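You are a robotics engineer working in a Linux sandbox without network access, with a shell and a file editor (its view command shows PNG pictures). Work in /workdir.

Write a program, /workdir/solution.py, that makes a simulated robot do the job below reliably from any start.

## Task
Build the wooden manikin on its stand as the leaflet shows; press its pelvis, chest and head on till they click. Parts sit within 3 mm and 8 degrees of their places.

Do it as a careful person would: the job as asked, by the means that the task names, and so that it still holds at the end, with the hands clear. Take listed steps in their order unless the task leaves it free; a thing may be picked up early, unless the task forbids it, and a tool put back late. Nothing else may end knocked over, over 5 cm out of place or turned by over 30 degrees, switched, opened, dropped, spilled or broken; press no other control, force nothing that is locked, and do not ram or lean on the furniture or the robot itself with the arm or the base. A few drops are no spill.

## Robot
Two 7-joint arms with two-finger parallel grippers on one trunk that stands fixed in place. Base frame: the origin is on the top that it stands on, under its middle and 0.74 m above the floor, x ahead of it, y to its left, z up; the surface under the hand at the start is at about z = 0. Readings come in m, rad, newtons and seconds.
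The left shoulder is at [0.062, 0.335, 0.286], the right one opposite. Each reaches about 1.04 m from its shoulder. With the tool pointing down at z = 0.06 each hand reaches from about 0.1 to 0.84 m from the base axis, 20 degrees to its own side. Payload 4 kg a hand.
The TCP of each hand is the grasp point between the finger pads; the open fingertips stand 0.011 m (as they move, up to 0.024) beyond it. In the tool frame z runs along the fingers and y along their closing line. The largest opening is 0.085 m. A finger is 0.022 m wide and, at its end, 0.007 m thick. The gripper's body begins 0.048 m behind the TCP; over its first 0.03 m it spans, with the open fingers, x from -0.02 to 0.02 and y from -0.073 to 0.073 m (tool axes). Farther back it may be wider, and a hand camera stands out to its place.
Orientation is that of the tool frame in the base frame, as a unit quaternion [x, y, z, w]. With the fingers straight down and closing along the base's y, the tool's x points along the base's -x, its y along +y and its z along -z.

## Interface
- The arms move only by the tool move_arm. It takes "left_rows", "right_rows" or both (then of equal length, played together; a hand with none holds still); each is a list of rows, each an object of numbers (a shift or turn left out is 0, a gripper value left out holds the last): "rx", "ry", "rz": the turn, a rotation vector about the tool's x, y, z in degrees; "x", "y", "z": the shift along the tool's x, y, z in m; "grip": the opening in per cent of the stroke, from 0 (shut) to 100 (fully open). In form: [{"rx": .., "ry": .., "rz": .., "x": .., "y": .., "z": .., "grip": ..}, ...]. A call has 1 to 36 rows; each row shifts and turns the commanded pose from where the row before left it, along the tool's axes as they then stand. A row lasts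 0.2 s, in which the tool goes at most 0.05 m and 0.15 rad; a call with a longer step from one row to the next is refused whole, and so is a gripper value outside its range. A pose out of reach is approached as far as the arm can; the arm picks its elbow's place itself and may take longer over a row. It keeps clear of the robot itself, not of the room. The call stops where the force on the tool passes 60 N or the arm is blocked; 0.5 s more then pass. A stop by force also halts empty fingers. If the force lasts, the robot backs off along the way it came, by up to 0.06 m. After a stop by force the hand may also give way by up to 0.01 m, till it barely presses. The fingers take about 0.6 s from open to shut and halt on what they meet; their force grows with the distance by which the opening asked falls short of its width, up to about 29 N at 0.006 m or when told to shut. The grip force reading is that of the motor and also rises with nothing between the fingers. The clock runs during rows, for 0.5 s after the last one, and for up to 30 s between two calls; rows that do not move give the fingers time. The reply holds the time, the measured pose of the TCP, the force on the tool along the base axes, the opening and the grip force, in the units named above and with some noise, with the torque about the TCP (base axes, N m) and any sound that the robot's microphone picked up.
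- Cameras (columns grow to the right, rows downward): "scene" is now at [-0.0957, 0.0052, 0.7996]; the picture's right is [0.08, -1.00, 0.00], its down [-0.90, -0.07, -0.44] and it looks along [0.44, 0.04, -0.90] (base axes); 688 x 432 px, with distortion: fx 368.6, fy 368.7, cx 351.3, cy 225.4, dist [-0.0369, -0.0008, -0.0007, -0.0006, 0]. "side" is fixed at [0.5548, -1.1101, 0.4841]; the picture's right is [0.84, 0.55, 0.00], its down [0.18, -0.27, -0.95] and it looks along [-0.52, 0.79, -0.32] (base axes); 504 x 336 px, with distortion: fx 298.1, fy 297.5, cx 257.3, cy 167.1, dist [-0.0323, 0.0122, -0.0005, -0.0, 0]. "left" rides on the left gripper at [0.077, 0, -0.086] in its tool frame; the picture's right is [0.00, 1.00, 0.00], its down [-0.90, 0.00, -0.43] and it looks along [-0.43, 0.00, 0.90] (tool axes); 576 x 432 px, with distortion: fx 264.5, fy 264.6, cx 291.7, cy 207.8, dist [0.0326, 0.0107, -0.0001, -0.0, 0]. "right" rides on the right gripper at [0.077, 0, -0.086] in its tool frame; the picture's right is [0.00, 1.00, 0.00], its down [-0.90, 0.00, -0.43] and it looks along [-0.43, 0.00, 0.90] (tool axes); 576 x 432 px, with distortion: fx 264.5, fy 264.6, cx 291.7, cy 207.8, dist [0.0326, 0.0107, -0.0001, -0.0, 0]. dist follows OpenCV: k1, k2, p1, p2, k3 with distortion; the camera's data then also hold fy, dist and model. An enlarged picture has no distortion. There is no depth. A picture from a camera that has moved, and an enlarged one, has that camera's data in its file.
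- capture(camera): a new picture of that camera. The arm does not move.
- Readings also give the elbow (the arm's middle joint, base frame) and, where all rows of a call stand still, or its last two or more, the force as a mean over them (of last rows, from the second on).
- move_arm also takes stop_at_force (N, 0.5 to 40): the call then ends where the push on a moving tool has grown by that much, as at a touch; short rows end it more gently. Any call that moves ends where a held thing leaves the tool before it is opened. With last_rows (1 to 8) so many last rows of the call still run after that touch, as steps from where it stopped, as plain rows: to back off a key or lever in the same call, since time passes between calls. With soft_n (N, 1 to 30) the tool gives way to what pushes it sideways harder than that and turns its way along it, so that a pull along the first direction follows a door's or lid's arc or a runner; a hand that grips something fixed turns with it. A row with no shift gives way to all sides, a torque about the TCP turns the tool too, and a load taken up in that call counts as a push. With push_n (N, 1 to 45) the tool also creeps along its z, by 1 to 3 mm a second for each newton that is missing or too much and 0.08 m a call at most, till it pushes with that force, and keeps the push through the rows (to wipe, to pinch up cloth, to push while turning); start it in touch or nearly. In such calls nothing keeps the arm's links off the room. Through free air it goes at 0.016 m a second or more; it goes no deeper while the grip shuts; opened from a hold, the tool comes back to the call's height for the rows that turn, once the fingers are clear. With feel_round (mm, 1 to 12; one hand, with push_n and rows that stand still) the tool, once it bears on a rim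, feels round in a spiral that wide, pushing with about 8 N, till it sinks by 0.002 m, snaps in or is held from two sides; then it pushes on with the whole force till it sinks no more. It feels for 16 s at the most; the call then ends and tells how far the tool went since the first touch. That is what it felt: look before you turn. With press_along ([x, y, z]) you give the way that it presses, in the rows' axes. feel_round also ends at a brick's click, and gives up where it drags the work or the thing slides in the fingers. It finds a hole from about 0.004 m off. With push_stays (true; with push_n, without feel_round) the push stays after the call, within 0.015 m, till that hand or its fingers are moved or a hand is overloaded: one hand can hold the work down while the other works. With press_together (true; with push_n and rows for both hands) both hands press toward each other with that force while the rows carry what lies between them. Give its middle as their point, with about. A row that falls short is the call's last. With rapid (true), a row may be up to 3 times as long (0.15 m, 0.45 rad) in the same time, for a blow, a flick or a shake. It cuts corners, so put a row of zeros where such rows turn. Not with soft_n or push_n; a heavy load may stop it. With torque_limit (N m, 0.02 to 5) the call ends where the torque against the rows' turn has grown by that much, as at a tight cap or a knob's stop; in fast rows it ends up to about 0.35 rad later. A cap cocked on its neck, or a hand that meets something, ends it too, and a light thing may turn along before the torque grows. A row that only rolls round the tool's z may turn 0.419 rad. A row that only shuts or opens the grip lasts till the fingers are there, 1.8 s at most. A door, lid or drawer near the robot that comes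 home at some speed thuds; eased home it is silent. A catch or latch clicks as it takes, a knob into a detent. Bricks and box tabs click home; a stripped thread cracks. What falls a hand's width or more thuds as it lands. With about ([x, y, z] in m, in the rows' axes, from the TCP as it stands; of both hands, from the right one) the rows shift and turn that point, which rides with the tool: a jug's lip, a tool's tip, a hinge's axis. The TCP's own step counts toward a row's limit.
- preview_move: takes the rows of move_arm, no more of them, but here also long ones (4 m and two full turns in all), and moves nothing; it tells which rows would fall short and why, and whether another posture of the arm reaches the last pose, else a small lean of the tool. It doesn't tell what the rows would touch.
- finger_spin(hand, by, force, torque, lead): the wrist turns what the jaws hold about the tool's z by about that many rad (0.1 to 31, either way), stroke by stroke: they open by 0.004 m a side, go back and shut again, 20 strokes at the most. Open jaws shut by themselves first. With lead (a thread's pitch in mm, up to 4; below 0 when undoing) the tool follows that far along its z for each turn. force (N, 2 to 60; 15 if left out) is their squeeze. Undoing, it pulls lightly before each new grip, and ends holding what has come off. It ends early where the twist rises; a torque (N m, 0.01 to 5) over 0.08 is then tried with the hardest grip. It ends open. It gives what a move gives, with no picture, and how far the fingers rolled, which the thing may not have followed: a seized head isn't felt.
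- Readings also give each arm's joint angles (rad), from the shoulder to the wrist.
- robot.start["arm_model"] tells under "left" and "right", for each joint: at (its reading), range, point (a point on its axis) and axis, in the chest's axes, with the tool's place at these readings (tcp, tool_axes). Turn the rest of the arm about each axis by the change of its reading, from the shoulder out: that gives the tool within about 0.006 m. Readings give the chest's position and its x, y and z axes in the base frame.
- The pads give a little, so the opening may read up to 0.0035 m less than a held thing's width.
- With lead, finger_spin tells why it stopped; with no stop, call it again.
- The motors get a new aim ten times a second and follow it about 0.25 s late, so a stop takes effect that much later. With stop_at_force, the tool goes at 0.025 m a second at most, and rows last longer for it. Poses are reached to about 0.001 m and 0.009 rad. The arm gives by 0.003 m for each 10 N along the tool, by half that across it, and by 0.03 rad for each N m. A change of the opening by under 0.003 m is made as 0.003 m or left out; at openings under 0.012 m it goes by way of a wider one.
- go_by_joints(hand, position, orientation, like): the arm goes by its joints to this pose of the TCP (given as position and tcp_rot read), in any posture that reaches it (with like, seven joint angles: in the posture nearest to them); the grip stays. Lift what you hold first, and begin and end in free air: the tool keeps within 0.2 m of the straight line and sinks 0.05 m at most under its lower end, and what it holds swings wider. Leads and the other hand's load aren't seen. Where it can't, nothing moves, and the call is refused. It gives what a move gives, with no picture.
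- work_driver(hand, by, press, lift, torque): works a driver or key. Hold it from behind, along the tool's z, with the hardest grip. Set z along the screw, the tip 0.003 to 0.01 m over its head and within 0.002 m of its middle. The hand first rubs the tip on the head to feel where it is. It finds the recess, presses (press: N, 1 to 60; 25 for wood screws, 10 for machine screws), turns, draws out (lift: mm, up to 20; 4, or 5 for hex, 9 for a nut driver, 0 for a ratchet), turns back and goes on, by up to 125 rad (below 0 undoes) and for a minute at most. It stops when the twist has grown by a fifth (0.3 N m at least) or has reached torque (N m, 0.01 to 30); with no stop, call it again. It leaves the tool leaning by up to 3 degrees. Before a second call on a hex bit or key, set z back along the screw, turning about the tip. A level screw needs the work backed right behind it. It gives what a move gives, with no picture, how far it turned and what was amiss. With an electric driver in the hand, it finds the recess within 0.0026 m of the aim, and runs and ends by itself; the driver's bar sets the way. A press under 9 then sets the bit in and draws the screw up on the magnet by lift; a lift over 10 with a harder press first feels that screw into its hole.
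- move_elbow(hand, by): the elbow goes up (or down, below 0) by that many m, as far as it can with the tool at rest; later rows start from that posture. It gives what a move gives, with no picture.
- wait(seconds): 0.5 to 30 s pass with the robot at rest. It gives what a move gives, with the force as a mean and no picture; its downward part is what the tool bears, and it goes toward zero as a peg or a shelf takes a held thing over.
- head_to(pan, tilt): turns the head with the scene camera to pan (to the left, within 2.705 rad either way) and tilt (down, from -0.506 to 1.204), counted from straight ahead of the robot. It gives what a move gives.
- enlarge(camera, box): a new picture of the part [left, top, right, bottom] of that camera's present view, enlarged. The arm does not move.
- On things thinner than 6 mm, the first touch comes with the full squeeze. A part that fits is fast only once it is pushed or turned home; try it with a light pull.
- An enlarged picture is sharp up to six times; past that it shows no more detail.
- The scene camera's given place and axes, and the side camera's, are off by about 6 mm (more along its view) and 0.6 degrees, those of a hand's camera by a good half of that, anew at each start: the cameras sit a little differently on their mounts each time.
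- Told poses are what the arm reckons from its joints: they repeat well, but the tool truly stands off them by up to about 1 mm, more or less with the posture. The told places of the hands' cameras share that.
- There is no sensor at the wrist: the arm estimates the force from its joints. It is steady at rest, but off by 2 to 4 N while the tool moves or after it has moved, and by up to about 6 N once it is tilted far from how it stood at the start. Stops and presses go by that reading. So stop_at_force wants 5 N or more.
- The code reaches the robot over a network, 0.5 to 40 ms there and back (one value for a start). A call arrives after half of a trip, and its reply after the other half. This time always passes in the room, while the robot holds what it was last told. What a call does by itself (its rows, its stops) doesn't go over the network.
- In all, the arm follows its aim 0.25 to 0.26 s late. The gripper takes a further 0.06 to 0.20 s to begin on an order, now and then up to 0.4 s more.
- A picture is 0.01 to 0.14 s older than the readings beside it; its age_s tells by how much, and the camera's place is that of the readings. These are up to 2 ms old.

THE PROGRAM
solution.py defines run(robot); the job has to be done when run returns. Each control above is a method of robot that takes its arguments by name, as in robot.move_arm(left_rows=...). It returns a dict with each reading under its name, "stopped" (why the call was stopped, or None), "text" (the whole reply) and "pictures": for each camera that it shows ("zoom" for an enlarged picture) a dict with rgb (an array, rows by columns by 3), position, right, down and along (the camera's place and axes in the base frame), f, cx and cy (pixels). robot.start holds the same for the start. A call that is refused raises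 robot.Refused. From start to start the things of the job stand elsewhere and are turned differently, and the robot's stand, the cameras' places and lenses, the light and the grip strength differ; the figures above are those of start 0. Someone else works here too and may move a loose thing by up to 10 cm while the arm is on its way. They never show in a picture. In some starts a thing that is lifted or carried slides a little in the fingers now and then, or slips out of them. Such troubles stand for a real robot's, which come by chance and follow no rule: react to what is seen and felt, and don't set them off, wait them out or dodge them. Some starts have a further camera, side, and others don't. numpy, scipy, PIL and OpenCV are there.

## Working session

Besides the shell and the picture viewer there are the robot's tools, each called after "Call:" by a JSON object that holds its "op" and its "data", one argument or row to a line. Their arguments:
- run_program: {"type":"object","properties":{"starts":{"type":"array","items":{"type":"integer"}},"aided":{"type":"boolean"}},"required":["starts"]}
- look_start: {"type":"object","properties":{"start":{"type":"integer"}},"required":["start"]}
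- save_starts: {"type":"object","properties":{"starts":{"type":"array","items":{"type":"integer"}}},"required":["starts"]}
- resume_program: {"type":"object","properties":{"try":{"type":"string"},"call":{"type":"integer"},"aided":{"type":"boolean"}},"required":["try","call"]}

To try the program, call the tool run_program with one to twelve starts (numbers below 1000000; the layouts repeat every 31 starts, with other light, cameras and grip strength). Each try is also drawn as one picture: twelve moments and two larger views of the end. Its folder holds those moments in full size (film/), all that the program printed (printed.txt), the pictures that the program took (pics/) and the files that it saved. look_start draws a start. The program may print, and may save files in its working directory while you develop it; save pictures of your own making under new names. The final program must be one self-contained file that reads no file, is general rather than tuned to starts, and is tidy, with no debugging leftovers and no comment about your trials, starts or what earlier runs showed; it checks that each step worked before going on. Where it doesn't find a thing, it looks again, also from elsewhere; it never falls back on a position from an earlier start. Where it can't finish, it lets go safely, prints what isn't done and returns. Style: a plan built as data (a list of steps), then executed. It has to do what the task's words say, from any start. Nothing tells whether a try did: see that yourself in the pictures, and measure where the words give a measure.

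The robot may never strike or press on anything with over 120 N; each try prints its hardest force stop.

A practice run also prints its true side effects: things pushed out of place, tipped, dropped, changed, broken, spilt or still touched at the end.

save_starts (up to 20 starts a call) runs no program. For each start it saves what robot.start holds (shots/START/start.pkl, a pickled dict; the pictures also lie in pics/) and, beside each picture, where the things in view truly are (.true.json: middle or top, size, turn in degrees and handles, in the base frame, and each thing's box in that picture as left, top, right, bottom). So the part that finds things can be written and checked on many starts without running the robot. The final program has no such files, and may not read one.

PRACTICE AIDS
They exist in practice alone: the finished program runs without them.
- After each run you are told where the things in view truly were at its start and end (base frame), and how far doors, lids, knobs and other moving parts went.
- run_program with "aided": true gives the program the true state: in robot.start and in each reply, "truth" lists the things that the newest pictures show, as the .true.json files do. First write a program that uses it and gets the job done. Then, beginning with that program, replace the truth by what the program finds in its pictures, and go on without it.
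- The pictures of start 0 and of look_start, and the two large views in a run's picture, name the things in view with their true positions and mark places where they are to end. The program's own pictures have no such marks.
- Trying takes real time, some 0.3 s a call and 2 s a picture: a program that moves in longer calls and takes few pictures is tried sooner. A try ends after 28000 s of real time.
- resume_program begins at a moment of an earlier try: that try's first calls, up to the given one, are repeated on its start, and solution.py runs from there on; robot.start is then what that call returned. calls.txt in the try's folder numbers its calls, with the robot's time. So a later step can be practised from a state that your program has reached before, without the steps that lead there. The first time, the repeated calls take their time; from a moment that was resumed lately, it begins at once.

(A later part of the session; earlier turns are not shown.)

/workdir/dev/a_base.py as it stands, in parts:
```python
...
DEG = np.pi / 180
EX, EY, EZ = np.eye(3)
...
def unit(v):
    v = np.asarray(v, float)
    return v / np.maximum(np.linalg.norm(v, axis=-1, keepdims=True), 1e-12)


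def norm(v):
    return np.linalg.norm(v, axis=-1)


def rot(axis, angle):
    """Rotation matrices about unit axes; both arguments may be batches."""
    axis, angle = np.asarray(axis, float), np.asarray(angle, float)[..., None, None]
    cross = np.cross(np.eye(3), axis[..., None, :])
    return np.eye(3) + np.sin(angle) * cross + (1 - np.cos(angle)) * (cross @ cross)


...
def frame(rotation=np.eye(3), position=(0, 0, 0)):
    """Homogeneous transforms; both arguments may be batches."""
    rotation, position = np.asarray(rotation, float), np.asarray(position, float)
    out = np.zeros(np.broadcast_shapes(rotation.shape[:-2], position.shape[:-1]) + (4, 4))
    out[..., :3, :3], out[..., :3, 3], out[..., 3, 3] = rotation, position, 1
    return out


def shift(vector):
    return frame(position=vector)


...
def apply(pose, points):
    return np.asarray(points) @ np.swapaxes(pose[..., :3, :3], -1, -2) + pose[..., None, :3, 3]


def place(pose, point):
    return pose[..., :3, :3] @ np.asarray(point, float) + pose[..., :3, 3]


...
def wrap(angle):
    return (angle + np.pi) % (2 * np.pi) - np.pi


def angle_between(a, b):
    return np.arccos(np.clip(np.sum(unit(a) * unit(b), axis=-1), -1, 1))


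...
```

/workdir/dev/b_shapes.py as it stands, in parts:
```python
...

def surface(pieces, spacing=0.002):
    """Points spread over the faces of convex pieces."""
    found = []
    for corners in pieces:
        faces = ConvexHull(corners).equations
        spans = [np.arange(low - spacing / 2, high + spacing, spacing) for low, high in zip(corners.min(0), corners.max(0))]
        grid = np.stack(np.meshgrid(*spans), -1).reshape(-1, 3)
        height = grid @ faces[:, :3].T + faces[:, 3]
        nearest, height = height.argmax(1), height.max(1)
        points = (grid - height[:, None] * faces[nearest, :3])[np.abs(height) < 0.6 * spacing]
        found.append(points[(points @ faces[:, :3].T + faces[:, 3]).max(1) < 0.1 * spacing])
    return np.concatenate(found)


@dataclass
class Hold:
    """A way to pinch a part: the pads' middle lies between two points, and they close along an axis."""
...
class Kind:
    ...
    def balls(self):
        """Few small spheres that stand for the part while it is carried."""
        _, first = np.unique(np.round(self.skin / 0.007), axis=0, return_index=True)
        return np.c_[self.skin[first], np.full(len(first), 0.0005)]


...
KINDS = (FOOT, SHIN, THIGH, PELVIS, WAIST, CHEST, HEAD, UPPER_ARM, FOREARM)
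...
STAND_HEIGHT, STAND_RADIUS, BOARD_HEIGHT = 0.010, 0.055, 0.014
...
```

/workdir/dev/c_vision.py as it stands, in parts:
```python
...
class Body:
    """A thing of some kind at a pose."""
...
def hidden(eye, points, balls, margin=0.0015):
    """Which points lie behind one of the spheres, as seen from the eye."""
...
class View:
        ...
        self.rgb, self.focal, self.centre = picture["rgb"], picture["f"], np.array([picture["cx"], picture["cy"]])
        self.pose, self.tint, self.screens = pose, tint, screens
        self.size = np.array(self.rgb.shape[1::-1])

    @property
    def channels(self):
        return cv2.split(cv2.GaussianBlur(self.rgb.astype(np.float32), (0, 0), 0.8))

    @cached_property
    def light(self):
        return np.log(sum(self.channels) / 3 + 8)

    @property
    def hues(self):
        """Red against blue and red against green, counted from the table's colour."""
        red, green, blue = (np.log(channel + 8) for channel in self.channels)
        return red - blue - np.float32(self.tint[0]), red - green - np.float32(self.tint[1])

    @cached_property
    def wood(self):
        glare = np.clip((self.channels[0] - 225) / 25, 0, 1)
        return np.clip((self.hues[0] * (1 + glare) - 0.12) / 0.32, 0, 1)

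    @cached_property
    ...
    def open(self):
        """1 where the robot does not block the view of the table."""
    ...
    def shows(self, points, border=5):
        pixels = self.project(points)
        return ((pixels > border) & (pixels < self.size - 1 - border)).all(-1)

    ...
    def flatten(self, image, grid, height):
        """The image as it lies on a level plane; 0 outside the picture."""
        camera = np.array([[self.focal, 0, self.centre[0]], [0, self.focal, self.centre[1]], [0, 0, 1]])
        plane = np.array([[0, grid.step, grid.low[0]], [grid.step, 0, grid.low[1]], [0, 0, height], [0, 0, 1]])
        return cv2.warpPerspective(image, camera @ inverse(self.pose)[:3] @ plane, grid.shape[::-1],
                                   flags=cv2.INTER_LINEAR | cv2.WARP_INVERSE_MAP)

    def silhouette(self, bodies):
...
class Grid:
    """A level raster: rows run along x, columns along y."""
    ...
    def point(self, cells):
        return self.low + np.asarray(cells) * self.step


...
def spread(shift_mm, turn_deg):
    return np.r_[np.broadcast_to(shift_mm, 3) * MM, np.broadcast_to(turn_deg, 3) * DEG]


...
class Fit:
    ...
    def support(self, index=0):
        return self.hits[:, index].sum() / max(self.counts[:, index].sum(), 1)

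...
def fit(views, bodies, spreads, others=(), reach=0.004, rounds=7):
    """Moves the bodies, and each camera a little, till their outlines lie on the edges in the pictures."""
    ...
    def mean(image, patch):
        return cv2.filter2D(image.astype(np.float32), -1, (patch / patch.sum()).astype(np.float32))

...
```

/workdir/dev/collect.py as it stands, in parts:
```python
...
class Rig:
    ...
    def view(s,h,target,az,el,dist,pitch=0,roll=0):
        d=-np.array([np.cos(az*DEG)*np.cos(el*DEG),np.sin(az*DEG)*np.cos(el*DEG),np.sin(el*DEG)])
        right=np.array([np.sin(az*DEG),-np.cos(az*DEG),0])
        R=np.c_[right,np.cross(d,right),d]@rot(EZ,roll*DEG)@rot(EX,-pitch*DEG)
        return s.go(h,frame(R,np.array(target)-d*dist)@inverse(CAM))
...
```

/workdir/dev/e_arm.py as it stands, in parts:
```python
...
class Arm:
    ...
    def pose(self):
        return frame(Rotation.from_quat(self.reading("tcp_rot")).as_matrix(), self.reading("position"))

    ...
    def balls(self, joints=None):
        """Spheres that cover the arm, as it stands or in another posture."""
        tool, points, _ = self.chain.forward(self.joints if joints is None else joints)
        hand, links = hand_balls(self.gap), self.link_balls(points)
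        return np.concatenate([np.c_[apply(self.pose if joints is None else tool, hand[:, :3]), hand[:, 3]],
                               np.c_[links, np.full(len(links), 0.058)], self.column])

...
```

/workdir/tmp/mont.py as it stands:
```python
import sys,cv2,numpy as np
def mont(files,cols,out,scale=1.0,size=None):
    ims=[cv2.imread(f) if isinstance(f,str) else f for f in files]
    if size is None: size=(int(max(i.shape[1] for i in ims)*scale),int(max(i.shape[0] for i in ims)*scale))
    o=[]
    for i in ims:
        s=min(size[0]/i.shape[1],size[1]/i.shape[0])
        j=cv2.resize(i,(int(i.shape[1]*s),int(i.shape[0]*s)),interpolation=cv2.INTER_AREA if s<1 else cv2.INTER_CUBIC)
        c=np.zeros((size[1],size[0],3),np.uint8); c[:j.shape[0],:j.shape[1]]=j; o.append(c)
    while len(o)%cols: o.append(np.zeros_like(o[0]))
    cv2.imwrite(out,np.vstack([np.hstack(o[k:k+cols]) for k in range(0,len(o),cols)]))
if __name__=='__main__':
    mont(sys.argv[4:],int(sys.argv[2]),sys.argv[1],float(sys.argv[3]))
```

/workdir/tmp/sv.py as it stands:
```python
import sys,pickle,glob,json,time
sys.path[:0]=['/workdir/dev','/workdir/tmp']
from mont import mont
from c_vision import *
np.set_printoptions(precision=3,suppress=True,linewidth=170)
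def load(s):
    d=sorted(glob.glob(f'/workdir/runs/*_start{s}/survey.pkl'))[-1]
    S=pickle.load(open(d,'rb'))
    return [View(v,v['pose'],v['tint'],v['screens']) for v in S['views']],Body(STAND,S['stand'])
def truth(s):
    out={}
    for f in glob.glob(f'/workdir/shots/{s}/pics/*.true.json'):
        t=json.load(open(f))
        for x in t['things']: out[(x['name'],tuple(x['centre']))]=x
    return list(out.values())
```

View /workdir/tmp/o.png

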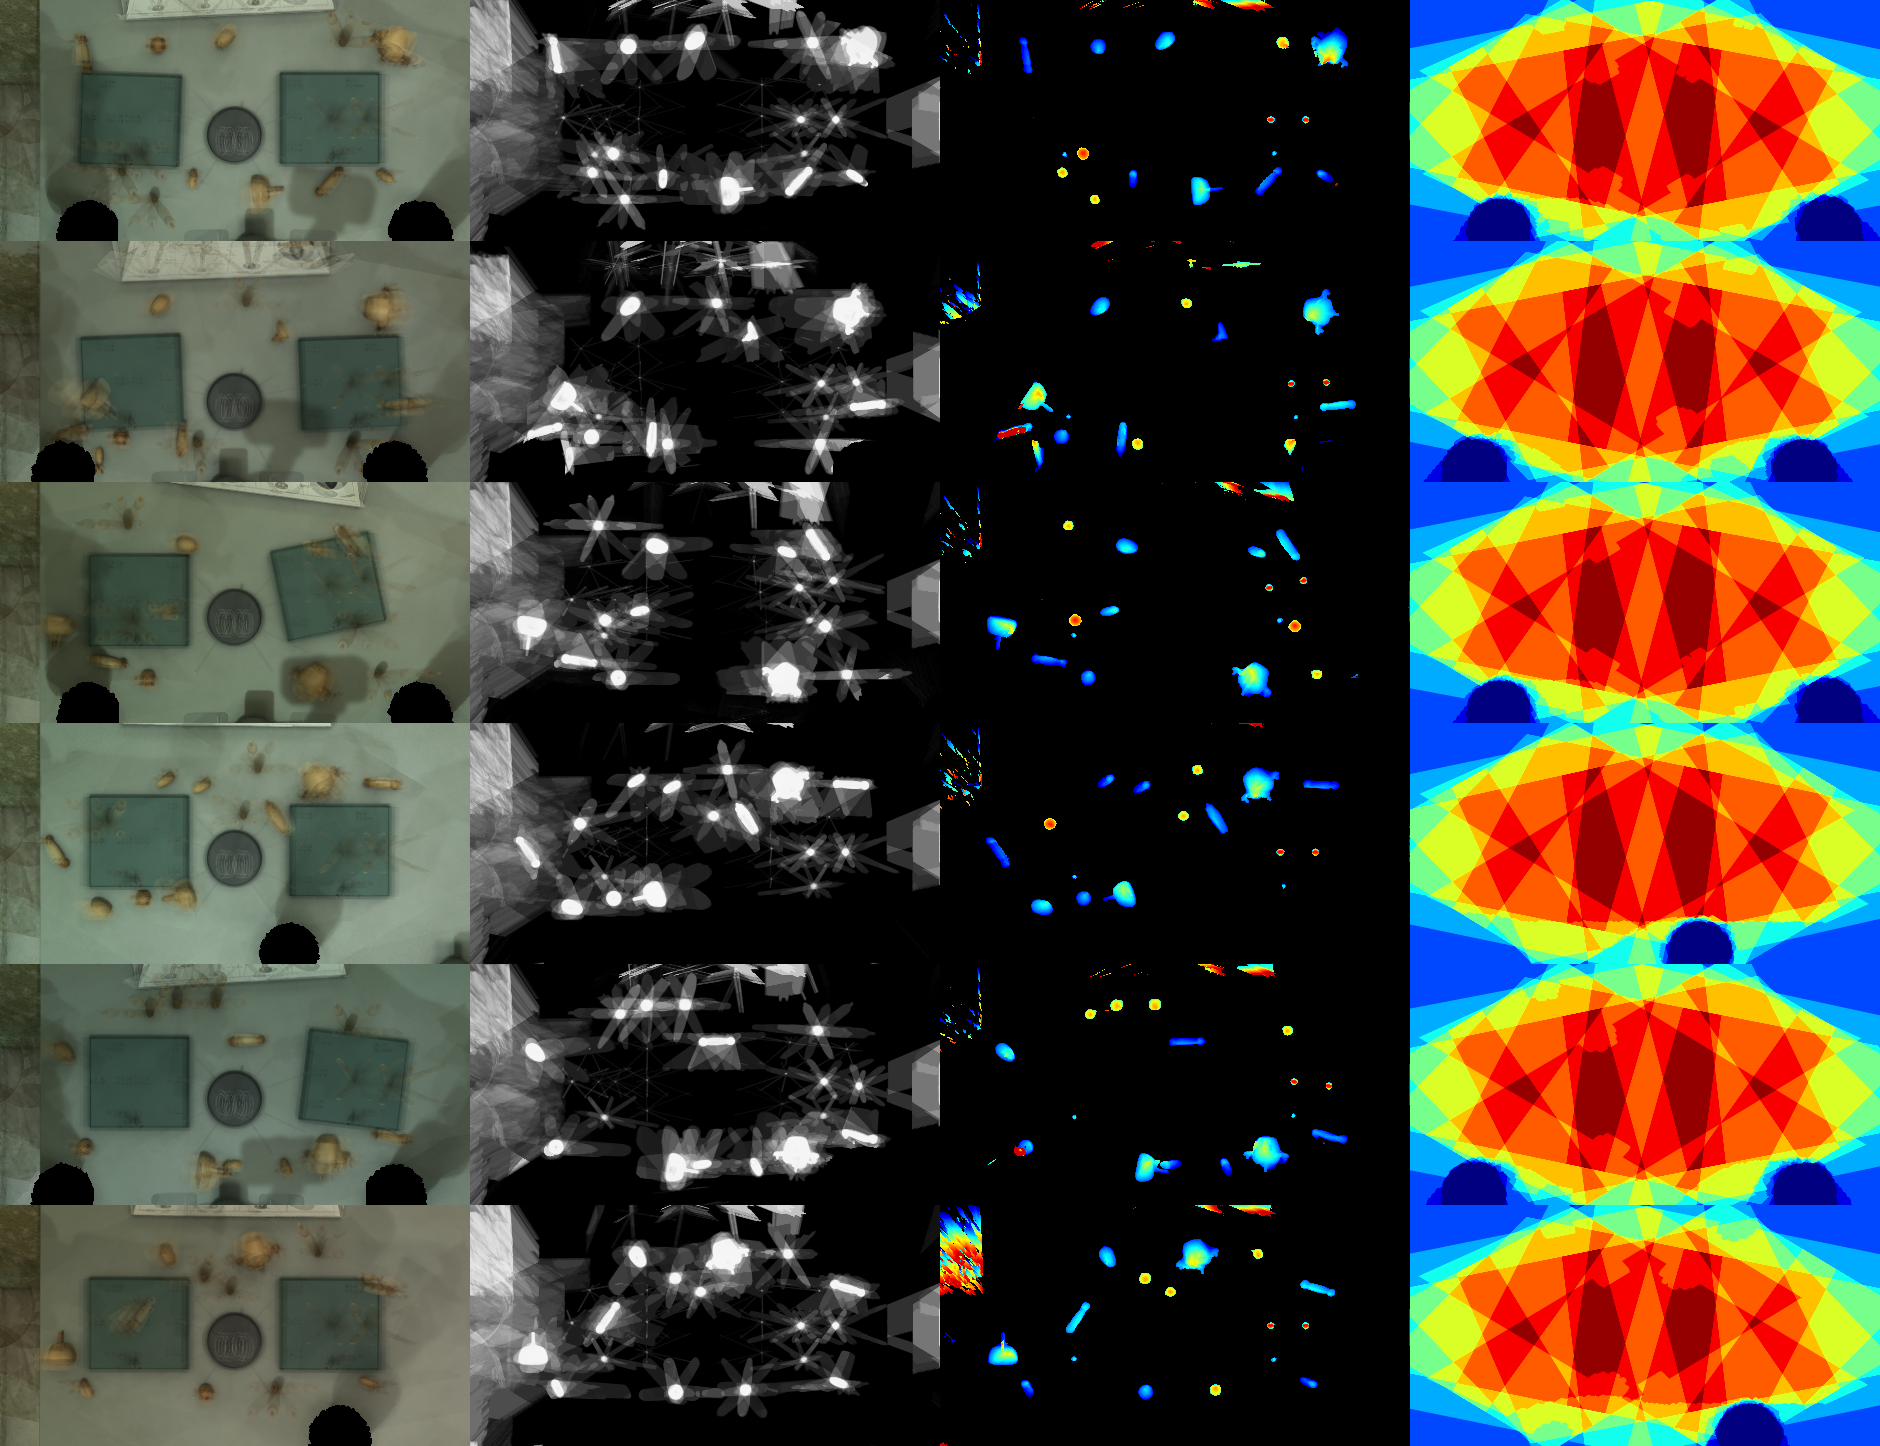

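```bash
cd /workdir/dev; cat > d_survey.py <<'E'
from c_vision import *


# ---------------------------------------------------------------- finding the parts

def turn_onto(a, b):
    """The least rotation that takes direction a to b."""
    across = np.cross(a, b)
    return rot(unit(across) if norm(across) > 1e-9 else unit(np.cross(a, EX + 0.1 * EY)), angle_between(a, b))


def blend(views, images, grid, height):
    """The mean of the views' images on a level plane."""
    total = sum(view.flatten(image, grid, height) for view, image in zip(views, images))
    return total[..., 0] / (total[..., 1] + 0.15)


def layers(views, image_of):
    return [cv2.merge([image_of(view) * view.open, view.open]) for view in views]


def find_boards(views, grid):
    """The green peg boards, as boxes."""
    green = blend(views, layers(views, lambda view: np.float32(view.hues[1] < -0.15)), grid, BOARD_HEIGHT) > 0.5
    green = cv2.morphologyEx(green.astype(np.uint8), cv2.MORPH_OPEN, np.ones((5, 5), np.uint8))
    boxes = []
    for contour in cv2.findContours(green, cv2.RETR_EXTERNAL, cv2.CHAIN_APPROX_SIMPLE)[0]:
        middle, size, angle = cv2.minAreaRect(contour[:, 0, ::-1].astype(np.float32))
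        if 0.01 < cv2.contourArea(contour) * grid.step ** 2 < 0.06:
            boxes.append((frame(rot(EZ, angle * DEG), (*grid.point(middle), 0)), np.r_[np.array(size) * grid.step / 2, BOARD_HEIGHT]))
    return boxes


class Hull:
    """The cells over the table that look like wood in all views."""

    def __init__(self, views, grid):
        self.grid, images = grid, layers(views, lambda view: view.wood)
        wood = np.stack([blend(views, images, grid, (level + 0.5) * grid.step).astype(np.float16) for level in range(52)], -1)
        self.value = np.clip((wood - 0.75) * 100, -30, 10).astype(np.int8)

    def points(self, cells):
        return np.c_[self.grid.point(cells[:, :2]), (cells[:, 2] + 0.5) * self.grid.step]

    def lumps(self):
        """The cells of each connected lump that stands on something."""
        labels, _ = ndimage.label(self.value > 0, output=np.int32)
        found = [np.argwhere(labels[box] == i + 1) + [side.start for side in box]
                 for i, box in enumerate(ndimage.find_objects(labels)) if box[2].start < 12]
        return sorted(found, key=len, reverse=True)

    def remove(self, cells):
        self.value[tuple(cells.T)] = -10

    def guesses(self, cells, kinds):
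        """Ways in which parts might lie within a lump, the best first."""
        low, high = cells.min(0) - (30, 30, 0), cells.max(0) + (31, 31, 0)
        block = np.full((*(high - low)[:2], 60), -30, np.int8)
        a, b = np.maximum(low[:2], 0), np.minimum(high[:2], self.grid.shape)
        block[a[0] - low[0]:b[0] - low[0], a[1] - low[1]:b[1] - low[1], :52] = self.value[a[0]:b[0], a[1]:b[1]]
        spots = np.unique(cells[:, :2], axis=0) - low[:2]
        spots = spots[::1 + len(spots) // 300]
        spots = np.concatenate([np.c_[spots, np.full(len(spots), lift)] for lift in (0, 4, 7)])
        strides = np.array(block.strides)
        found = []
        for kind in kinds:
            if len(cells) * self.grid.step ** 3 < 0.4 * kind.volume:
                continue
            for down in kind.rests:
                lying = turn_onto(down, -EZ)
                heights = (kind.corners - kind.middle) @ lying[2]
                if np.ptp(heights) > (high[2] + 6) * self.grid.step:
                    continue
                yaws = np.arange(0, 360, 10) if down[2] > -0.999 else np.arange(0, 360 / (kind.turns or 360), 10)
                turns = rot(EZ, yaws * DEG) @ lying
                points = (kind.balls[:, :3] - kind.middle) @ np.swapaxes(turns, 1, 2) - heights.min() * EZ
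                shifts = np.floor(points / self.grid.step + (0.5, 0.5, 0)).astype(int) @ strides
                scores = np.array([block.take(spots[:, None] @ strides + each, mode="clip").sum(1) for each in shifts])
                best = scores.max(1)
                for _ in range(2):
                    i = best.argmax()
                    if best[i] > 0:
                        spot = spots[scores[i].argmax()]
                        middle = np.r_[self.grid.point(spot[:2] + low[:2]), spot[2] * self.grid.step - heights.min()]
                        found.append((best[i], Body(kind, frame(turns[i], middle - turns[i] @ kind.middle))))
                    best[np.abs(wrap((yaws - yaws[i]) * DEG)) < 100 * DEG] = 0
        return sorted(found, key=lambda guess: -guess[0])


def slack_at_rest(body):
    """How far a part that lies about may be from a rough guess."""
    return spread(3, (1, 1, 15) if body.pose[2, 2] > 0.999 else 15)


def seeing(views, body, most=8):
    """The views that show a part whole."""
    corners = apply(body.pose, body.kind.balls[::5, :3])
    return [view for view in views if view.shows(corners).all() and not hidden(view.pose[:3, 3], corners, view.screens).any()][:most]


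def find_parts(views, grid, wanted, known):
    """The parts of the wanted kinds that lie about, and points of whatever other wood is there."""
    hull, wanted, found, clutter = Hull(views, grid), list(wanted), [], []
    lumps = hull.lumps()
    while lumps:
        cells = lumps.pop(0)
        results = []
        guesses = hull.guesses(cells, set(wanted)) if len(cells) > 120 else []
        for score, guess in guesses[:8]:
            if score > 0.5 * guesses[0][0]:
                results.append((score, fit(seeing(views, guess), [guess], [slack_at_rest(guess)], known + found, 0.003, 5)))
        if DEBUG: DEBUG(hull, cells, results)
        best = max(results, key=lambda r: r[1].support(), default=None)
        if best is None or best[1].support() < 0.45:
            clutter.append(hull.points(cells))
            continue
        body = best[1].bodies[0]
        found.append(body)
        near = cKDTree(body.skin).query(hull.points(cells))[0] < 0.004
        hull.remove(cells[near])
    return found, clutter
DEBUG=None
E
python - <<'E'
s=open('b_shapes.py').read()
s=s.replace('''    @cached_property
    def skin(self):
        return surface(self.pieces)
''','''    @cached_property
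    def skin(self):
        return surface(self.pieces)

    @cached_property
    def volume(self):
        return sum(ConvexHull(piece).volume for piece in self.pieces)
''')
open('b_shapes.py','w').write(s)
s=open('e_arm.py').read().replace("from c_vision import *","from d_survey import *"); open('e_arm.py','w').write(s)
E
cd ../tmp; cat > h2.py <<'E'
from sv import *
import d_survey
from d_survey import *
for s in map(int,sys.argv[1:]):
    V,stand=load(s); t=time.time(); T=[x for x in truth(s) if 'manikin' in x['name']]
    y=stand.pose[1,3]
    g=Grid((0.05,y-0.46),(0.48,y+0.42),0.002)
    def dbg(hull,cells,res):
        if len(cells)<=120: return
        c=hull.points(cells).mean(0); tt=min(T,key=lambda x:norm(np.array(x['centre'][:2])-c[:2]))
        print(len(cells),c,tt['name'][8:],tt['yaw'],tt['tilt'],'%.0fmm'%(1e3*norm(np.array(tt['centre'][:2])-c[:2])),'|',' '.join('%s(%d/%d %d %.2f)'%(r.bodies[0].kind.name[:4],np.degrees(np.arctan2(r.bodies[0].pose[1,0],r.bodies[0].pose[0,0])),np.degrees(np.arccos(r.bodies[0].pose[2,2])),sc,r.support()) for sc,r in res[:6]))
    d_survey.DEBUG=dbg
    print(s,[(p[:2,3],h) for p,h in find_boards(V,g)])
    find_parts(V,g,KINDS,[])
    print(time.time()-t)
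E
python h2.py 1 2
```

```text
1 [(array([ 0.282, -0.15 ]), array([0.096, 0.088, 0.014])), (array([0.281, 0.247]), array([0.099, 0.089, 0.014]))]
15658 [ 0.421 -0.273  0.022] chest -128.0 84 5mm | pelv(97/90 1354 0.21) pelv(0/103 1264 0.31) pelv(46/0 1257 0.14) pelv(162/0 1232 0.17) pelv(139/109 1188 0.17) pelv(-62/99 1127 0.31)
7567 [ 0.14  -0.013  0.018] pelvis 6.0 99 14mm | head(85/83 999 0.13) head(89/102 991 0.09) head(-90/80 973 0.19) head(-46/86 957 0.23) head(2/0 837 0.09) wais(-99/67 716 0.22)
3585 [0.439 0.058 0.016] head 89.0 80 1mm | wais(-40/86 720 0.47) wais(-31/28 670 0.59) wais(130/83 628 0.30) wais(-128/18 593 0.50) foot(-136/0 558 0.33) foot(48/0 538 0.22)
3032 [ 0.436 -0.177  0.035] thigh 158.0 0 1mm | shin(0/0 841 0.37) fore(-6/1 652 0.24) thig(-3/0 615 0.96) fore(154/0 587 0.20)
2903 [0.214 0.222 0.048] thigh 73.0 0 1mm | shin(3/0 758 0.32) fore(49/1 643 0.22) fore(169/0 627 0.18)
2434 [ 0.159 -0.148  0.01 ] upper arm -42.0 12 2mm | fore(-140/86 501 0.30) fore(-131/89 405 0.31) fore(-144/94 336 0.32) uppe(-42/12 314 0.91) fore(48/93 299 0.33)
2078 [0.41  0.337 0.009] upper arm 9.0 12 1mm | fore(102/87 470 0.38) fore(-80/92 449 0.37) fore(111/92 402 0.41) fore(99/91 384 0.44) uppe(8/12 332 0.84)
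2031 [0.427 0.192 0.012] waist -45.0 0 0mm | wais(0/0 243 0.96) foot(102/0 164 0.16)
1944 [0.176 0.264 0.037] shin 56.0 0 2mm | fore(27/0 313 0.19) fore(144/0 296 0.27) shin(-6/0 157 0.87)
1837 [0.122 0.199 0.036] shin -40.0 0 1mm | fore(136/0 319 0.28) fore(27/0 311 0.25)
1118 [0.167 0.123 0.01 ] foot -94.0 0 4mm | foot(-94/0 159 0.95)
1092 [ 0.171 -0.258  0.01 ] foot -32.0 0 4mm | foot(-31/1 203 0.96)
1015 [ 0.282 -0.153  0.043] forearm -90.0 0 1mm | 
1010 [ 0.281 -0.223  0.044] forearm -90.0 0 0mm | 
5.582712173461914
2 [(array([ 0.237, -0.239]), array([0.087, 0.097, 0.014])), (array([0.24 , 0.194]), array([0.09 , 0.098, 0.014]))]
13937 [ 0.38  -0.298  0.02 ] chest -10.0 84 7mm | pelv(44/0 1505 0.16) pelv(98/93 1466 0.18) pelv(-109/92 1465 0.23) pelv(-109/103 1334 0.16) pelv(66/91 1294 0.22) pelv(171/0 1270 0.12)
9677 [0.208 0.269 0.029] pelvis -37.0 99 15mm | head(61/77 1017 0.13) head(32/93 1016 0.14) head(-118/105 1010 0.11) head(-138/91 1005 0.12) head(3/0 986 0.12) pelv(-33/99 827 0.14)
8259 [0.139 0.314 0.05 ] upper arm 106.0 1 7mm | fore(0/0 633 0.34) fore(120/0 628 0.13) fore(22/91 398 0.45) fore(146/82 387 0.30) fore(18/95 341 0.40) fore(-169/86 319 0.22)
3370 [0.39  0.138 0.015] head 74.0 80 0mm | wais(-45/81 715 0.27) wais(133/72 644 0.33) wais(-120/18 608 0.38) foot(-136/0 568 0.17) wais(65/30 562 0.36) foot(49/0 525 0.21)
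3241 [ 0.192 -0.339  0.02 ] upper arm 93.0 21 2mm | fore(-169/90 418 0.32) fore(2/86 399 0.24) fore(-160/91 389 0.32) fore(-177/92 301 0.34) foot(6/0 286 0.24) foot(-172/0 230 0.28)
2815 [0.127 0.095 0.015] shin -81.0 105 4mm | foot(-100/0 395 0.22) foot(84/0 343 0.24)
2763 [ 0.114 -0.242  0.035] thigh -38.0 0 0mm | fore(166/0 634 0.22) shin(5/0 569 0.43) fore(66/0 557 0.19)
2676 [0.115 0.063 0.035] thigh -9.0 0 1mm | shin(-2/0 772 0.36) fore(169/0 615 0.19) fore(44/0 595 0.19)
2296 [0.096 0.263 0.026] foot 91.0 0 7mm | foot(90/0 113 0.98)
2043 [ 0.397 -0.035  0.035] shin 34.0 0 1mm | fore(29/0 351 0.27) fore(173/0 293 0.23) shin(-2/0 291 0.96)
1841 [0.13  0.215 0.012] waist 137.0 0 1mm | foot(-139/0 85 0.19)
1348 [ 0.336 -0.103  0.01 ] foot -81.0 97 8mm | foot(-89/97 183 0.86)
1064 [0.4   0.397 0.023] pelvis -37.0 99 245mm | 
1038 [ 0.238 -0.314  0.045] forearm -88.0 0 0mm | 
984 [ 0.236 -0.244  0.045] forearm -88.0 0 0mm | 
192 [0.432 0.382 0.025] head 74.0 80 247mm | 
179 [0.383 0.399 0.004] pelvis -37.0 99 232mm | 
5.956254720687866
```

```bash
cd /workdir/dev; python - <<'E'
s=open('b_shapes.py').read()
s=s.replace('''def surface(pieces, spacing=0.002):
    """Points spread over the faces of convex pieces."""
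    found = []
    for corners in pieces:
        faces = ConvexHull(corners).equations
''','''def surface(pieces, inset=0.0, spacing=0.002):
    """Points spread over the faces of convex pieces, or a little under them."""
    found = []
    for corners in pieces:
        faces = ConvexHull(corners).equations + (0, 0, 0, inset)
''')
s=s.replace('''@dataclass
class Hold:''','''def thinned(points, spacing):
    return points[np.unique(np.round(points / spacing), axis=0, return_index=True)[1]]


@dataclass
class Hold:''')
s=s.replace('''        _, first = np.unique(np.round(self.skin / 0.007), axis=0, return_index=True)
        return np.c_[self.skin[first], np.full(len(first), 0.0005)]
''','''        points = thinned(self.skin, 0.007)
        return np.c_[points, np.full(len(points), 0.0005)]

    @cached_property
    def core(self):
        """Few points just under the skin."""
        return thinned(surface(self.pieces, 0.0018), 0.006)
''')
open('b_shapes.py','w').write(s)
s=open('d_survey.py').read()
s=s.replace("(kind.balls[:, :3] - kind.middle) @","(kind.core - kind.middle) @").replace("body.kind.balls[::5, :3]","body.kind.core[::4]")
open('d_survey.py','w').write(s)
E
cd ../tmp; python h2.py 1 2
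```

```text
1 [(array([ 0.282, -0.15 ]), array([0.096, 0.088, 0.014])), (array([0.281, 0.247]), array([0.099, 0.089, 0.014]))]
15658 [ 0.421 -0.273  0.022] chest -128.0 84 5mm | ches(51/83 2556 0.90) pelv(125/92 1754 0.19) pelv(-31/102 1738 0.31) pelv(46/0 1734 0.14) pelv(161/0 1719 0.20) pelv(137/110 1639 0.21)
7567 [ 0.14  -0.013  0.018] pelvis 6.0 99 14mm | pelv(-174/98 1630 0.95) pelv(-174/98 1251 0.94) head(135/93 1068 0.23) head(-46/86 1049 0.23) head(-47/98 1043 0.27) head(135/84 1039 0.18)
3585 [0.439 0.058 0.016] head 89.0 80 1mm | head(-142/85 1069 0.79) head(-142/80 1059 0.86) head(38/95 969 0.54) head(39/84 963 0.59) wais(-8/27 730 0.59) wais(119/36 730 0.33)
3032 [ 0.436 -0.177  0.035] thigh 158.0 0 1mm | thig(-2/0 1130 0.96) shin(0/0 920 0.34) fore(-2/1 650 0.24) fore(168/1 650 0.25)
2903 [0.214 0.222 0.048] thigh 73.0 0 1mm | thig(1/0 1107 0.86) shin(5/0 920 0.29) fore(52/1 657 0.21) fore(-176/0 641 0.19)
2434 [ 0.159 -0.148  0.01 ] upper arm -42.0 12 2mm | uppe(-42/12 930 0.92) uppe(-39/19 751 0.75) uppe(-46/21 739 0.69) uppe(126/95 738 0.46) uppe(136/10 730 0.52) uppe(128/48 717 0.48)
2078 [0.41  0.337 0.009] upper arm 9.0 12 1mm | uppe(9/11 881 0.81) uppe(22/88 872 0.57) uppe(-170/10 803 0.45) uppe(178/82 776 0.37) uppe(-158/83 746 0.49) uppe(0/100 728 0.37)
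2031 [0.427 0.192 0.012] waist -45.0 0 0mm | wais(0/0 730 0.96) wais(-132/20 609 0.96) wais(7/17 574 0.95) wais(-178/87 440 0.77) foot(129/0 399 0.20)
1944 [0.176 0.264 0.037] shin 56.0 0 2mm | shin(3/0 765 0.90) fore(95/0 579 0.29)
1837 [0.122 0.199 0.036] shin -40.0 0 1mm | shin(0/0 822 0.96) fore(96/0 609 0.33) fore(-10/0 577 0.33)
1118 [0.167 0.123 0.01 ] foot -94.0 0 4mm | foot(-94/0 553 0.95)
1092 [ 0.171 -0.258  0.01 ] foot -32.0 0 4mm | foot(-31/1 521 0.96)
1015 [ 0.282 -0.153  0.043] forearm -90.0 0 1mm | fore(89/0 662 0.99) fore(168/0 493 0.68)
1010 [ 0.281 -0.223  0.044] forearm -90.0 0 0mm | fore(89/0 640 0.99) fore(171/0 435 0.67)
6.934215307235718
2 [(array([ 0.237, -0.239]), array([0.087, 0.097, 0.014])), (array([0.24 , 0.194]), array([0.09 , 0.098, 0.014]))]
13937 [ 0.38  -0.298  0.02 ] chest -10.0 84 7mm | ches(169/83 2518 0.90) ches(169/85 2505 0.81) pelv(-109/92 1785 0.25) pelv(41/0 1775 0.18) pelv(98/96 1774 0.17) pelv(172/0 1692 0.09)
9677 [0.208 0.269 0.029] pelvis -37.0 99 15mm | pelv(142/97 1750 0.86) pelv(142/97 1629 0.84) pelv(147/0 1508 0.21) pelv(-33/99 1370 0.14) pelv(-128/96 1277 0.28) head(49/80 1066 0.10)
8259 [0.139 0.314 0.05 ] upper arm 106.0 1 7mm | uppe(105/1 817 0.93) uppe(100/145 801 0.42) uppe(-72/16 788 0.59) uppe(107/160 780 0.52) uppe(117/98 769 0.48) uppe(-62/90 730 0.58)
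3370 [0.39  0.138 0.015] head 74.0 80 0mm | head(-139/77 1066 0.89) head(-138/85 953 0.80) head(38/101 918 0.49) head(40/90 885 0.45) wais(8/21 730 0.39) wais(133/34 730 0.40)
3241 [ 0.192 -0.339  0.02 ] upper arm 93.0 21 2mm | uppe(91/26 860 0.85) uppe(100/31 839 0.53) uppe(93/21 795 0.92) uppe(-91/136 791 0.50) uppe(-92/36 761 0.33) uppe(90/145 756 0.67)
2815 [0.127 0.095 0.015] shin -81.0 105 4mm | shin(82/104 735 0.82) foot(-100/0 522 0.22) foot(84/0 497 0.27) foot(-150/99 457 0.24) foot(-24/99 446 0.12) wais(174/83 440 0.18)
2763 [ 0.114 -0.242  0.035] thigh -38.0 0 0mm | shin(4/0 916 0.45) thig(-1/0 860 0.97) fore(82/1 664 0.21)
2676 [0.115 0.063 0.035] thigh -9.0 0 1mm | thig(-2/0 993 0.98) shin(2/0 920 0.41) fore(99/1 658 0.26)
2296 [0.096 0.263 0.026] foot 91.0 0 7mm | foot(90/0 489 0.99) foot(-89/0 277 0.69)
2043 [ 0.397 -0.035  0.035] shin 34.0 0 1mm | shin(5/0 823 0.95) fore(-1/0 603 0.35) fore(155/1 591 0.34)
1841 [0.13  0.215 0.012] waist 137.0 0 1mm | wais(1/0 607 0.81) wais(27/27 572 0.76) wais(124/24 502 0.73) foot(-139/0 363 0.19)
1348 [ 0.336 -0.103  0.01 ] foot -81.0 97 8mm | foot(-76/94 471 0.36) foot(-89/97 460 0.86) foot(106/0 358 0.26) foot(-38/92 337 0.25)
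1064 [0.4   0.397 0.023] pelvis -37.0 99 245mm | 
1038 [ 0.238 -0.314  0.045] forearm -88.0 0 0mm | fore(93/0 651 0.98) fore(-6/0 534 0.68)
984 [ 0.236 -0.244  0.045] forearm -88.0 0 0mm | fore(92/0 603 0.98) fore(174/0 508 0.69)
192 [0.432 0.382 0.025] head 74.0 80 247mm | 
179 [0.383 0.399 0.004] pelvis -37.0 99 232mm | 
7.079434871673584
```

```bash
cd /workdir/dev; python - <<'E'
s=open('d_survey.py').read()
a=s.index("def blend("); b=s.index("    def guesses(")
s=s[:a]+'''def layers(views, image_of, without=()):
    """For each view an image and its weight, which is nil where the robot or a known part is in the way."""
    weights = [view.open * (1 - cv2.dilate(view.silhouette(without), np.ones((5, 5), np.uint8))) for view in views]
    return [(view, cv2.merge([image_of(view) * weight, weight])) for view, weight in zip(views, weights)]


def blend(stack, grid, height):
    """The mean of such images on a level plane; it fades where fewer than three views show the place."""
    total = sum(view.flatten(image, grid, height) for view, image in stack)
    return total[..., 0] / np.maximum(total[..., 1], 2.4)


def find_boards(views, grid, parts):
    """The green peg boards as boxes, and points of their short pegs."""
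    green = blend(layers(views, lambda view: np.float32(view.hues[1] < -0.15), parts), grid, BOARD_HEIGHT) > 0.5
    green = cv2.morphologyEx(green.astype(np.uint8), cv2.MORPH_OPEN, np.ones((5, 5), np.uint8))
    boxes, inside = [], np.zeros(grid.shape, np.uint8)
    for contour in cv2.findContours(green, cv2.RETR_EXTERNAL, cv2.CHAIN_APPROX_SIMPLE)[0]:
        middle, size, angle = cv2.minAreaRect(contour[:, 0, ::-1].astype(np.float32))
        if 0.01 < cv2.contourArea(contour) * grid.step ** 2 < 0.06:
            boxes.append((frame(rot(EZ, angle * DEG), (*grid.point(middle), 0)), np.r_[np.array(size) * grid.step / 2 + 0.001, BOARD_HEIGHT]))
            cv2.fillConvexPoly(inside, np.int32(cv2.boxPoints((middle, np.array(size) - 8, angle))[:, ::-1]), 1)
    brown = blend(layers(views, lambda view: np.float32(view.hues[1] > -0.15), parts), grid, BOARD_HEIGHT + 0.004)
    if DEBUG: DEBUG(brown, inside)
    spots = grid.point(np.argwhere((brown > 0.5) & (inside > 0)))
    return boxes, np.concatenate([np.c_[spots, np.full(len(spots), BOARD_HEIGHT + height)] for height in (0.003, 0.007)])


def find_leaflet(views, stand):
    """The leaflet behind the stand as a leaning box, by its bright lower edge; None if that doesn't show."""
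    grid = Grid(stand.pose[:3, 3] + (0.13, -0.4, 0), stand.pose[:3, 3] + (0.37, 0.4, 0), 0.002)
    rises = []
    for view in views:
        light, known = view.flatten(view.light, grid, 0), view.flatten(view.open, grid, 0) > 0.99
        known = known[4:] & known[:-4]
        rises.append([np.clip(light[4:] - light[:-4], -0.3, 0.3) * known, known])
    rise, count = np.sum(rises, 0)
    rise, best = np.float32(rise / np.maximum(count, 1)), (0.07, None)
    for yaw in np.arange(-14, 14.1, 0.5) * DEG:
        span = np.arange(-100, 101)
        line = np.zeros((53, 201), np.float32)
        line[np.round(26 - span * np.tan(yaw)).astype(int), span + 100] = 1 / 201
        scores = cv2.matchTemplate(rise, line, cv2.TM_CCORR)
        if scores.max() > best[0]:
            foot = grid.point(np.array(np.unravel_index(scores.argmax(), scores.shape)) + (28, 100))
            best = scores.max(), frame(rot(EZ, yaw) @ rot(EY, 19.5 * DEG), (*foot, 0))
    if DEBUG: print('leaflet',best[0])
    return None if best[1] is None else (best[1] @ shift((0.1, 0, 0.137)), np.array([0.105, 0.23, 0.15]))


class Hull:
    """The cells over the table that look like wood in all views, the known parts left aside."""

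    def __init__(self, views, grid, known):
        self.grid, stack = grid, layers(views, lambda view: view.wood, known)
        self.value = np.stack([np.clip(100 * blend(stack, grid, (level + 0.5) * grid.step) - 75, -30, 10).astype(np.int8)
                               for level in range(52)], -1)

    def points(self, cells):
        return np.c_[self.grid.point(cells[:, :2]), (cells[:, 2] + 0.5) * self.grid.step]

    def lumps(self):
        """The cells of each connected lump that stands on something."""
        labels, _ = ndimage.label(self.value > 0)
        found = [np.argwhere(labels[box] == i + 1) + [side.start for side in box]
                 for i, box in enumerate(ndimage.find_objects(labels)) if box[2].start < 12]
        return sorted((cells for cells in found if len(cells) > 15), key=len, reverse=True)

'''+s[b:]
a=s.index("def find_parts(")
s=s[:a]+'''def identify(views, guesses, others):
    """The best fit of several guesses at one part, or None if the pictures bear none of them out."""
    best = (0.55, None)
    for guess in guesses:
        result = fit(seeing(views, guess), [guess], [slack_at_rest(guess)], others, 0.003, 5)
        merit = result.support() + 0.03 * (guess.pose[2, 2] > 0.999)
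        if merit > best[0] and result.hits.sum() > 60:
            best = merit, result
    return best[1]


def find_parts(views, grid, wanted, known):
    """The parts of the wanted kinds that lie about, and points of whatever other wood is there."""
    found = []
    while True:
        hull, before = Hull(views, grid, known + found), len(found)
        lumps = hull.lumps()
        for cells in lumps:
            missing = [kind for kind in KINDS if wanted.count(kind) > sum(body.kind is kind for body in found)]
            guesses = hull.guesses(cells, missing)
            result = identify(views, [guess for score, guess in guesses[:8] if score > 0.6 * guesses[0][0]], known + found)
            if result is not None:
                found.append(result.bodies[0]); found[-1].result = result
        if len(found) == before:
            return found, hull.points(np.concatenate([np.zeros((0, 3), int)] + lumps))
DEBUG=None
'''
open('d_survey.py','w').write(s)
E
cd ../tmp; cat > h2.py <<'E'
from sv import *
import d_survey
from d_survey import *
ims=[]
for s in map(int,sys.argv[1:]):
    V,stand=load(s); t=time.time(); T=[x for x in truth(s) if 'manikin' in x['name']]
    y=stand.pose[1,3]
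    g=Grid((0.05,y-0.46),(0.48,y+0.42),0.002)
    def dbg(brown,inside):
        global im
        im=cv2.cvtColor((brown*inside*255).astype(np.uint8),cv2.COLOR_GRAY2BGR); im[(brown>0.5)&(inside>0)]=(0,0,255)
    d_survey.DEBUG=dbg
    W=[FOOT,SHIN,THIGH,UPPER_ARM,FOREARM]*2+[PELVIS,WAIST,CHEST,HEAD]
    F,cl=find_parts(V,g,W,[])
    B,pegs=find_boards(V,g,F)
    L=find_leaflet(V,stand)
    lt=[x for x in T if 'leaflet' in x['name']]
    if L: 
        c=place(L[0],(-0.1,0,0.003)); print(' leaflet',c,np.degrees(np.arctan2(L[0][1,0],L[0][0,0])),[(x['centre'],x['yaw']+90) for x in lt])
    o=[]
    for b in F:
        tt=min([x for x in T if x['name'][8:]==b.kind.name] or T,key=lambda x:norm(np.array(x['centre'])-b.middle))
        tilt=np.degrees(np.arccos(b.pose[2,2])); e=1e3*norm(np.array(tt['centre'])-b.middle)
        if e>2.5 or abs(tilt-tt['tilt'])>4 or b.result.support()<0.8: o.append('%s e%.1f tilt %d/%d sup %.2f'%(b.kind.name,e,tilt,tt['tilt'],b.result.support()))
    print(s,len(F),len(B),len(cl),'%.1fs'%(time.time()-t),o)
    for p in cl: im[tuple(np.round((p[:2]-g.low)/g.step).astype(int))]=(255,200,0)
    for b in F:
        for p in b.skin: im[tuple(np.round((p[:2]-g.low)/g.step).astype(int).clip(0,np.array(g.shape)-1))]=(0,160,0)
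    ims.append(im[::-1,::-1])
mont(ims,4,'/workdir/tmp/o.png',1)
E
python h2.py 1 2 3 4 5 6 7 8 9 10 11 12 13 14
```

```text
leaflet 0.2969473
 leaflet [0.538 0.044 0.132] 3.0000000000000004 [([0.584, 0.053, 0.133], 3.0)]
1 14 2 345 6.6s []
leaflet 0.29443586
 leaflet [0.493 0.016 0.132] 2.5000000000000004 [([0.542, 0.011, 0.133], 2.0)]
2 14 2 2381 7.0s ['upper arm e2.9 tilt 1/1 sup 0.93']
leaflet 0.29791594
 leaflet [0.565 0.599 0.132] -4.000000000000001 [([0.61, 0.588, 0.133], -4.0)]
3 14 2 345 6.7s []
leaflet 0.2807393
 leaflet [0.53  0.18  0.132] 4.999999999999999 [([0.577, 0.177, 0.133], 5.0)]
4 13 2 16177 6.9s []
leaflet 0.29999998
 leaflet [ 0.544 -0.014  0.132] -7.499999999999999 [([0.591, -0.018, 0.133], -7.0)]
5 14 1 746 6.8s []
leaflet 0.2591607
 leaflet [0.538 0.082 0.132] 4.999999999999999 []
6 14 2 274 6.9s ['pelvis e0.8 tilt 98/99 sup 0.79', 'head e1.6 tilt 79/80 sup 0.77', 'thigh e1.0 tilt 0/0 sup 0.69', 'thigh e1.9 tilt 0/0 sup 0.77', 'shin e2.5 tilt 0/0 sup 0.80', 'shin e2.4 tilt 0/0 sup 0.70', 'waist e0.5 tilt 0/0 sup 0.56', 'foot e1.0 tilt 0/0 sup 0.78', 'upper arm e2.8 tilt 11/12 sup 0.92', 'foot e2.3 tilt 0/0 sup 0.80']
leaflet 0.3
 leaflet [0.533 0.118 0.132] -0.5 [([0.58, 0.117, 0.133], 0.0)]
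7 14 1 241 6.1s []
leaflet 0.2992773
 leaflet [0.542 0.42  0.132] 4.5 []
8 14 1 668 6.5s []
leaflet 0.3
 leaflet [0.548 0.245 0.132] -6.5 []
9 14 2 4873 7.4s ['pelvis e2.9 tilt 98/99 sup 0.96', 'waist e2.3 tilt 0/0 sup 0.78', 'shin e2.7 tilt 0/0 sup 0.83', 'foot e0.9 tilt 1/0 sup 0.78']
leaflet 0.29991445
 leaflet [0.563 0.45  0.132] -0.5 []
10 14 2 478 8.9s ['pelvis e1.1 tilt 111/112 sup 0.68']
leaflet 0.296783
 leaflet [ 0.548 -0.056  0.132] 3.5000000000000004 [([0.595, -0.058, 0.133], 3.0)]
11 14 2 653 6.4s ['upper arm e2.3 tilt 26/25 sup 0.75', 'foot e1.5 tilt 0/0 sup 0.80']
leaflet 0.29317716
 leaflet [0.559 0.411 0.132] -1.0 []
12 14 1 314 7.0s []
leaflet 0.26812345
 leaflet [ 0.531 -0.017  0.132] 3.5000000000000004 [([0.578, -0.018, 0.133], 3.0)]
13 14 2 948 8.0s ['shin e1.4 tilt 0/0 sup 0.69']
leaflet 0.2999996
 leaflet [0.544 0.529 0.132] -0.5 []
14 14 2 6399 6.9s ['thigh e265.0 tilt 0/0 sup 0.94', 'waist e202.0 tilt 0/12 sup 0.95']
```

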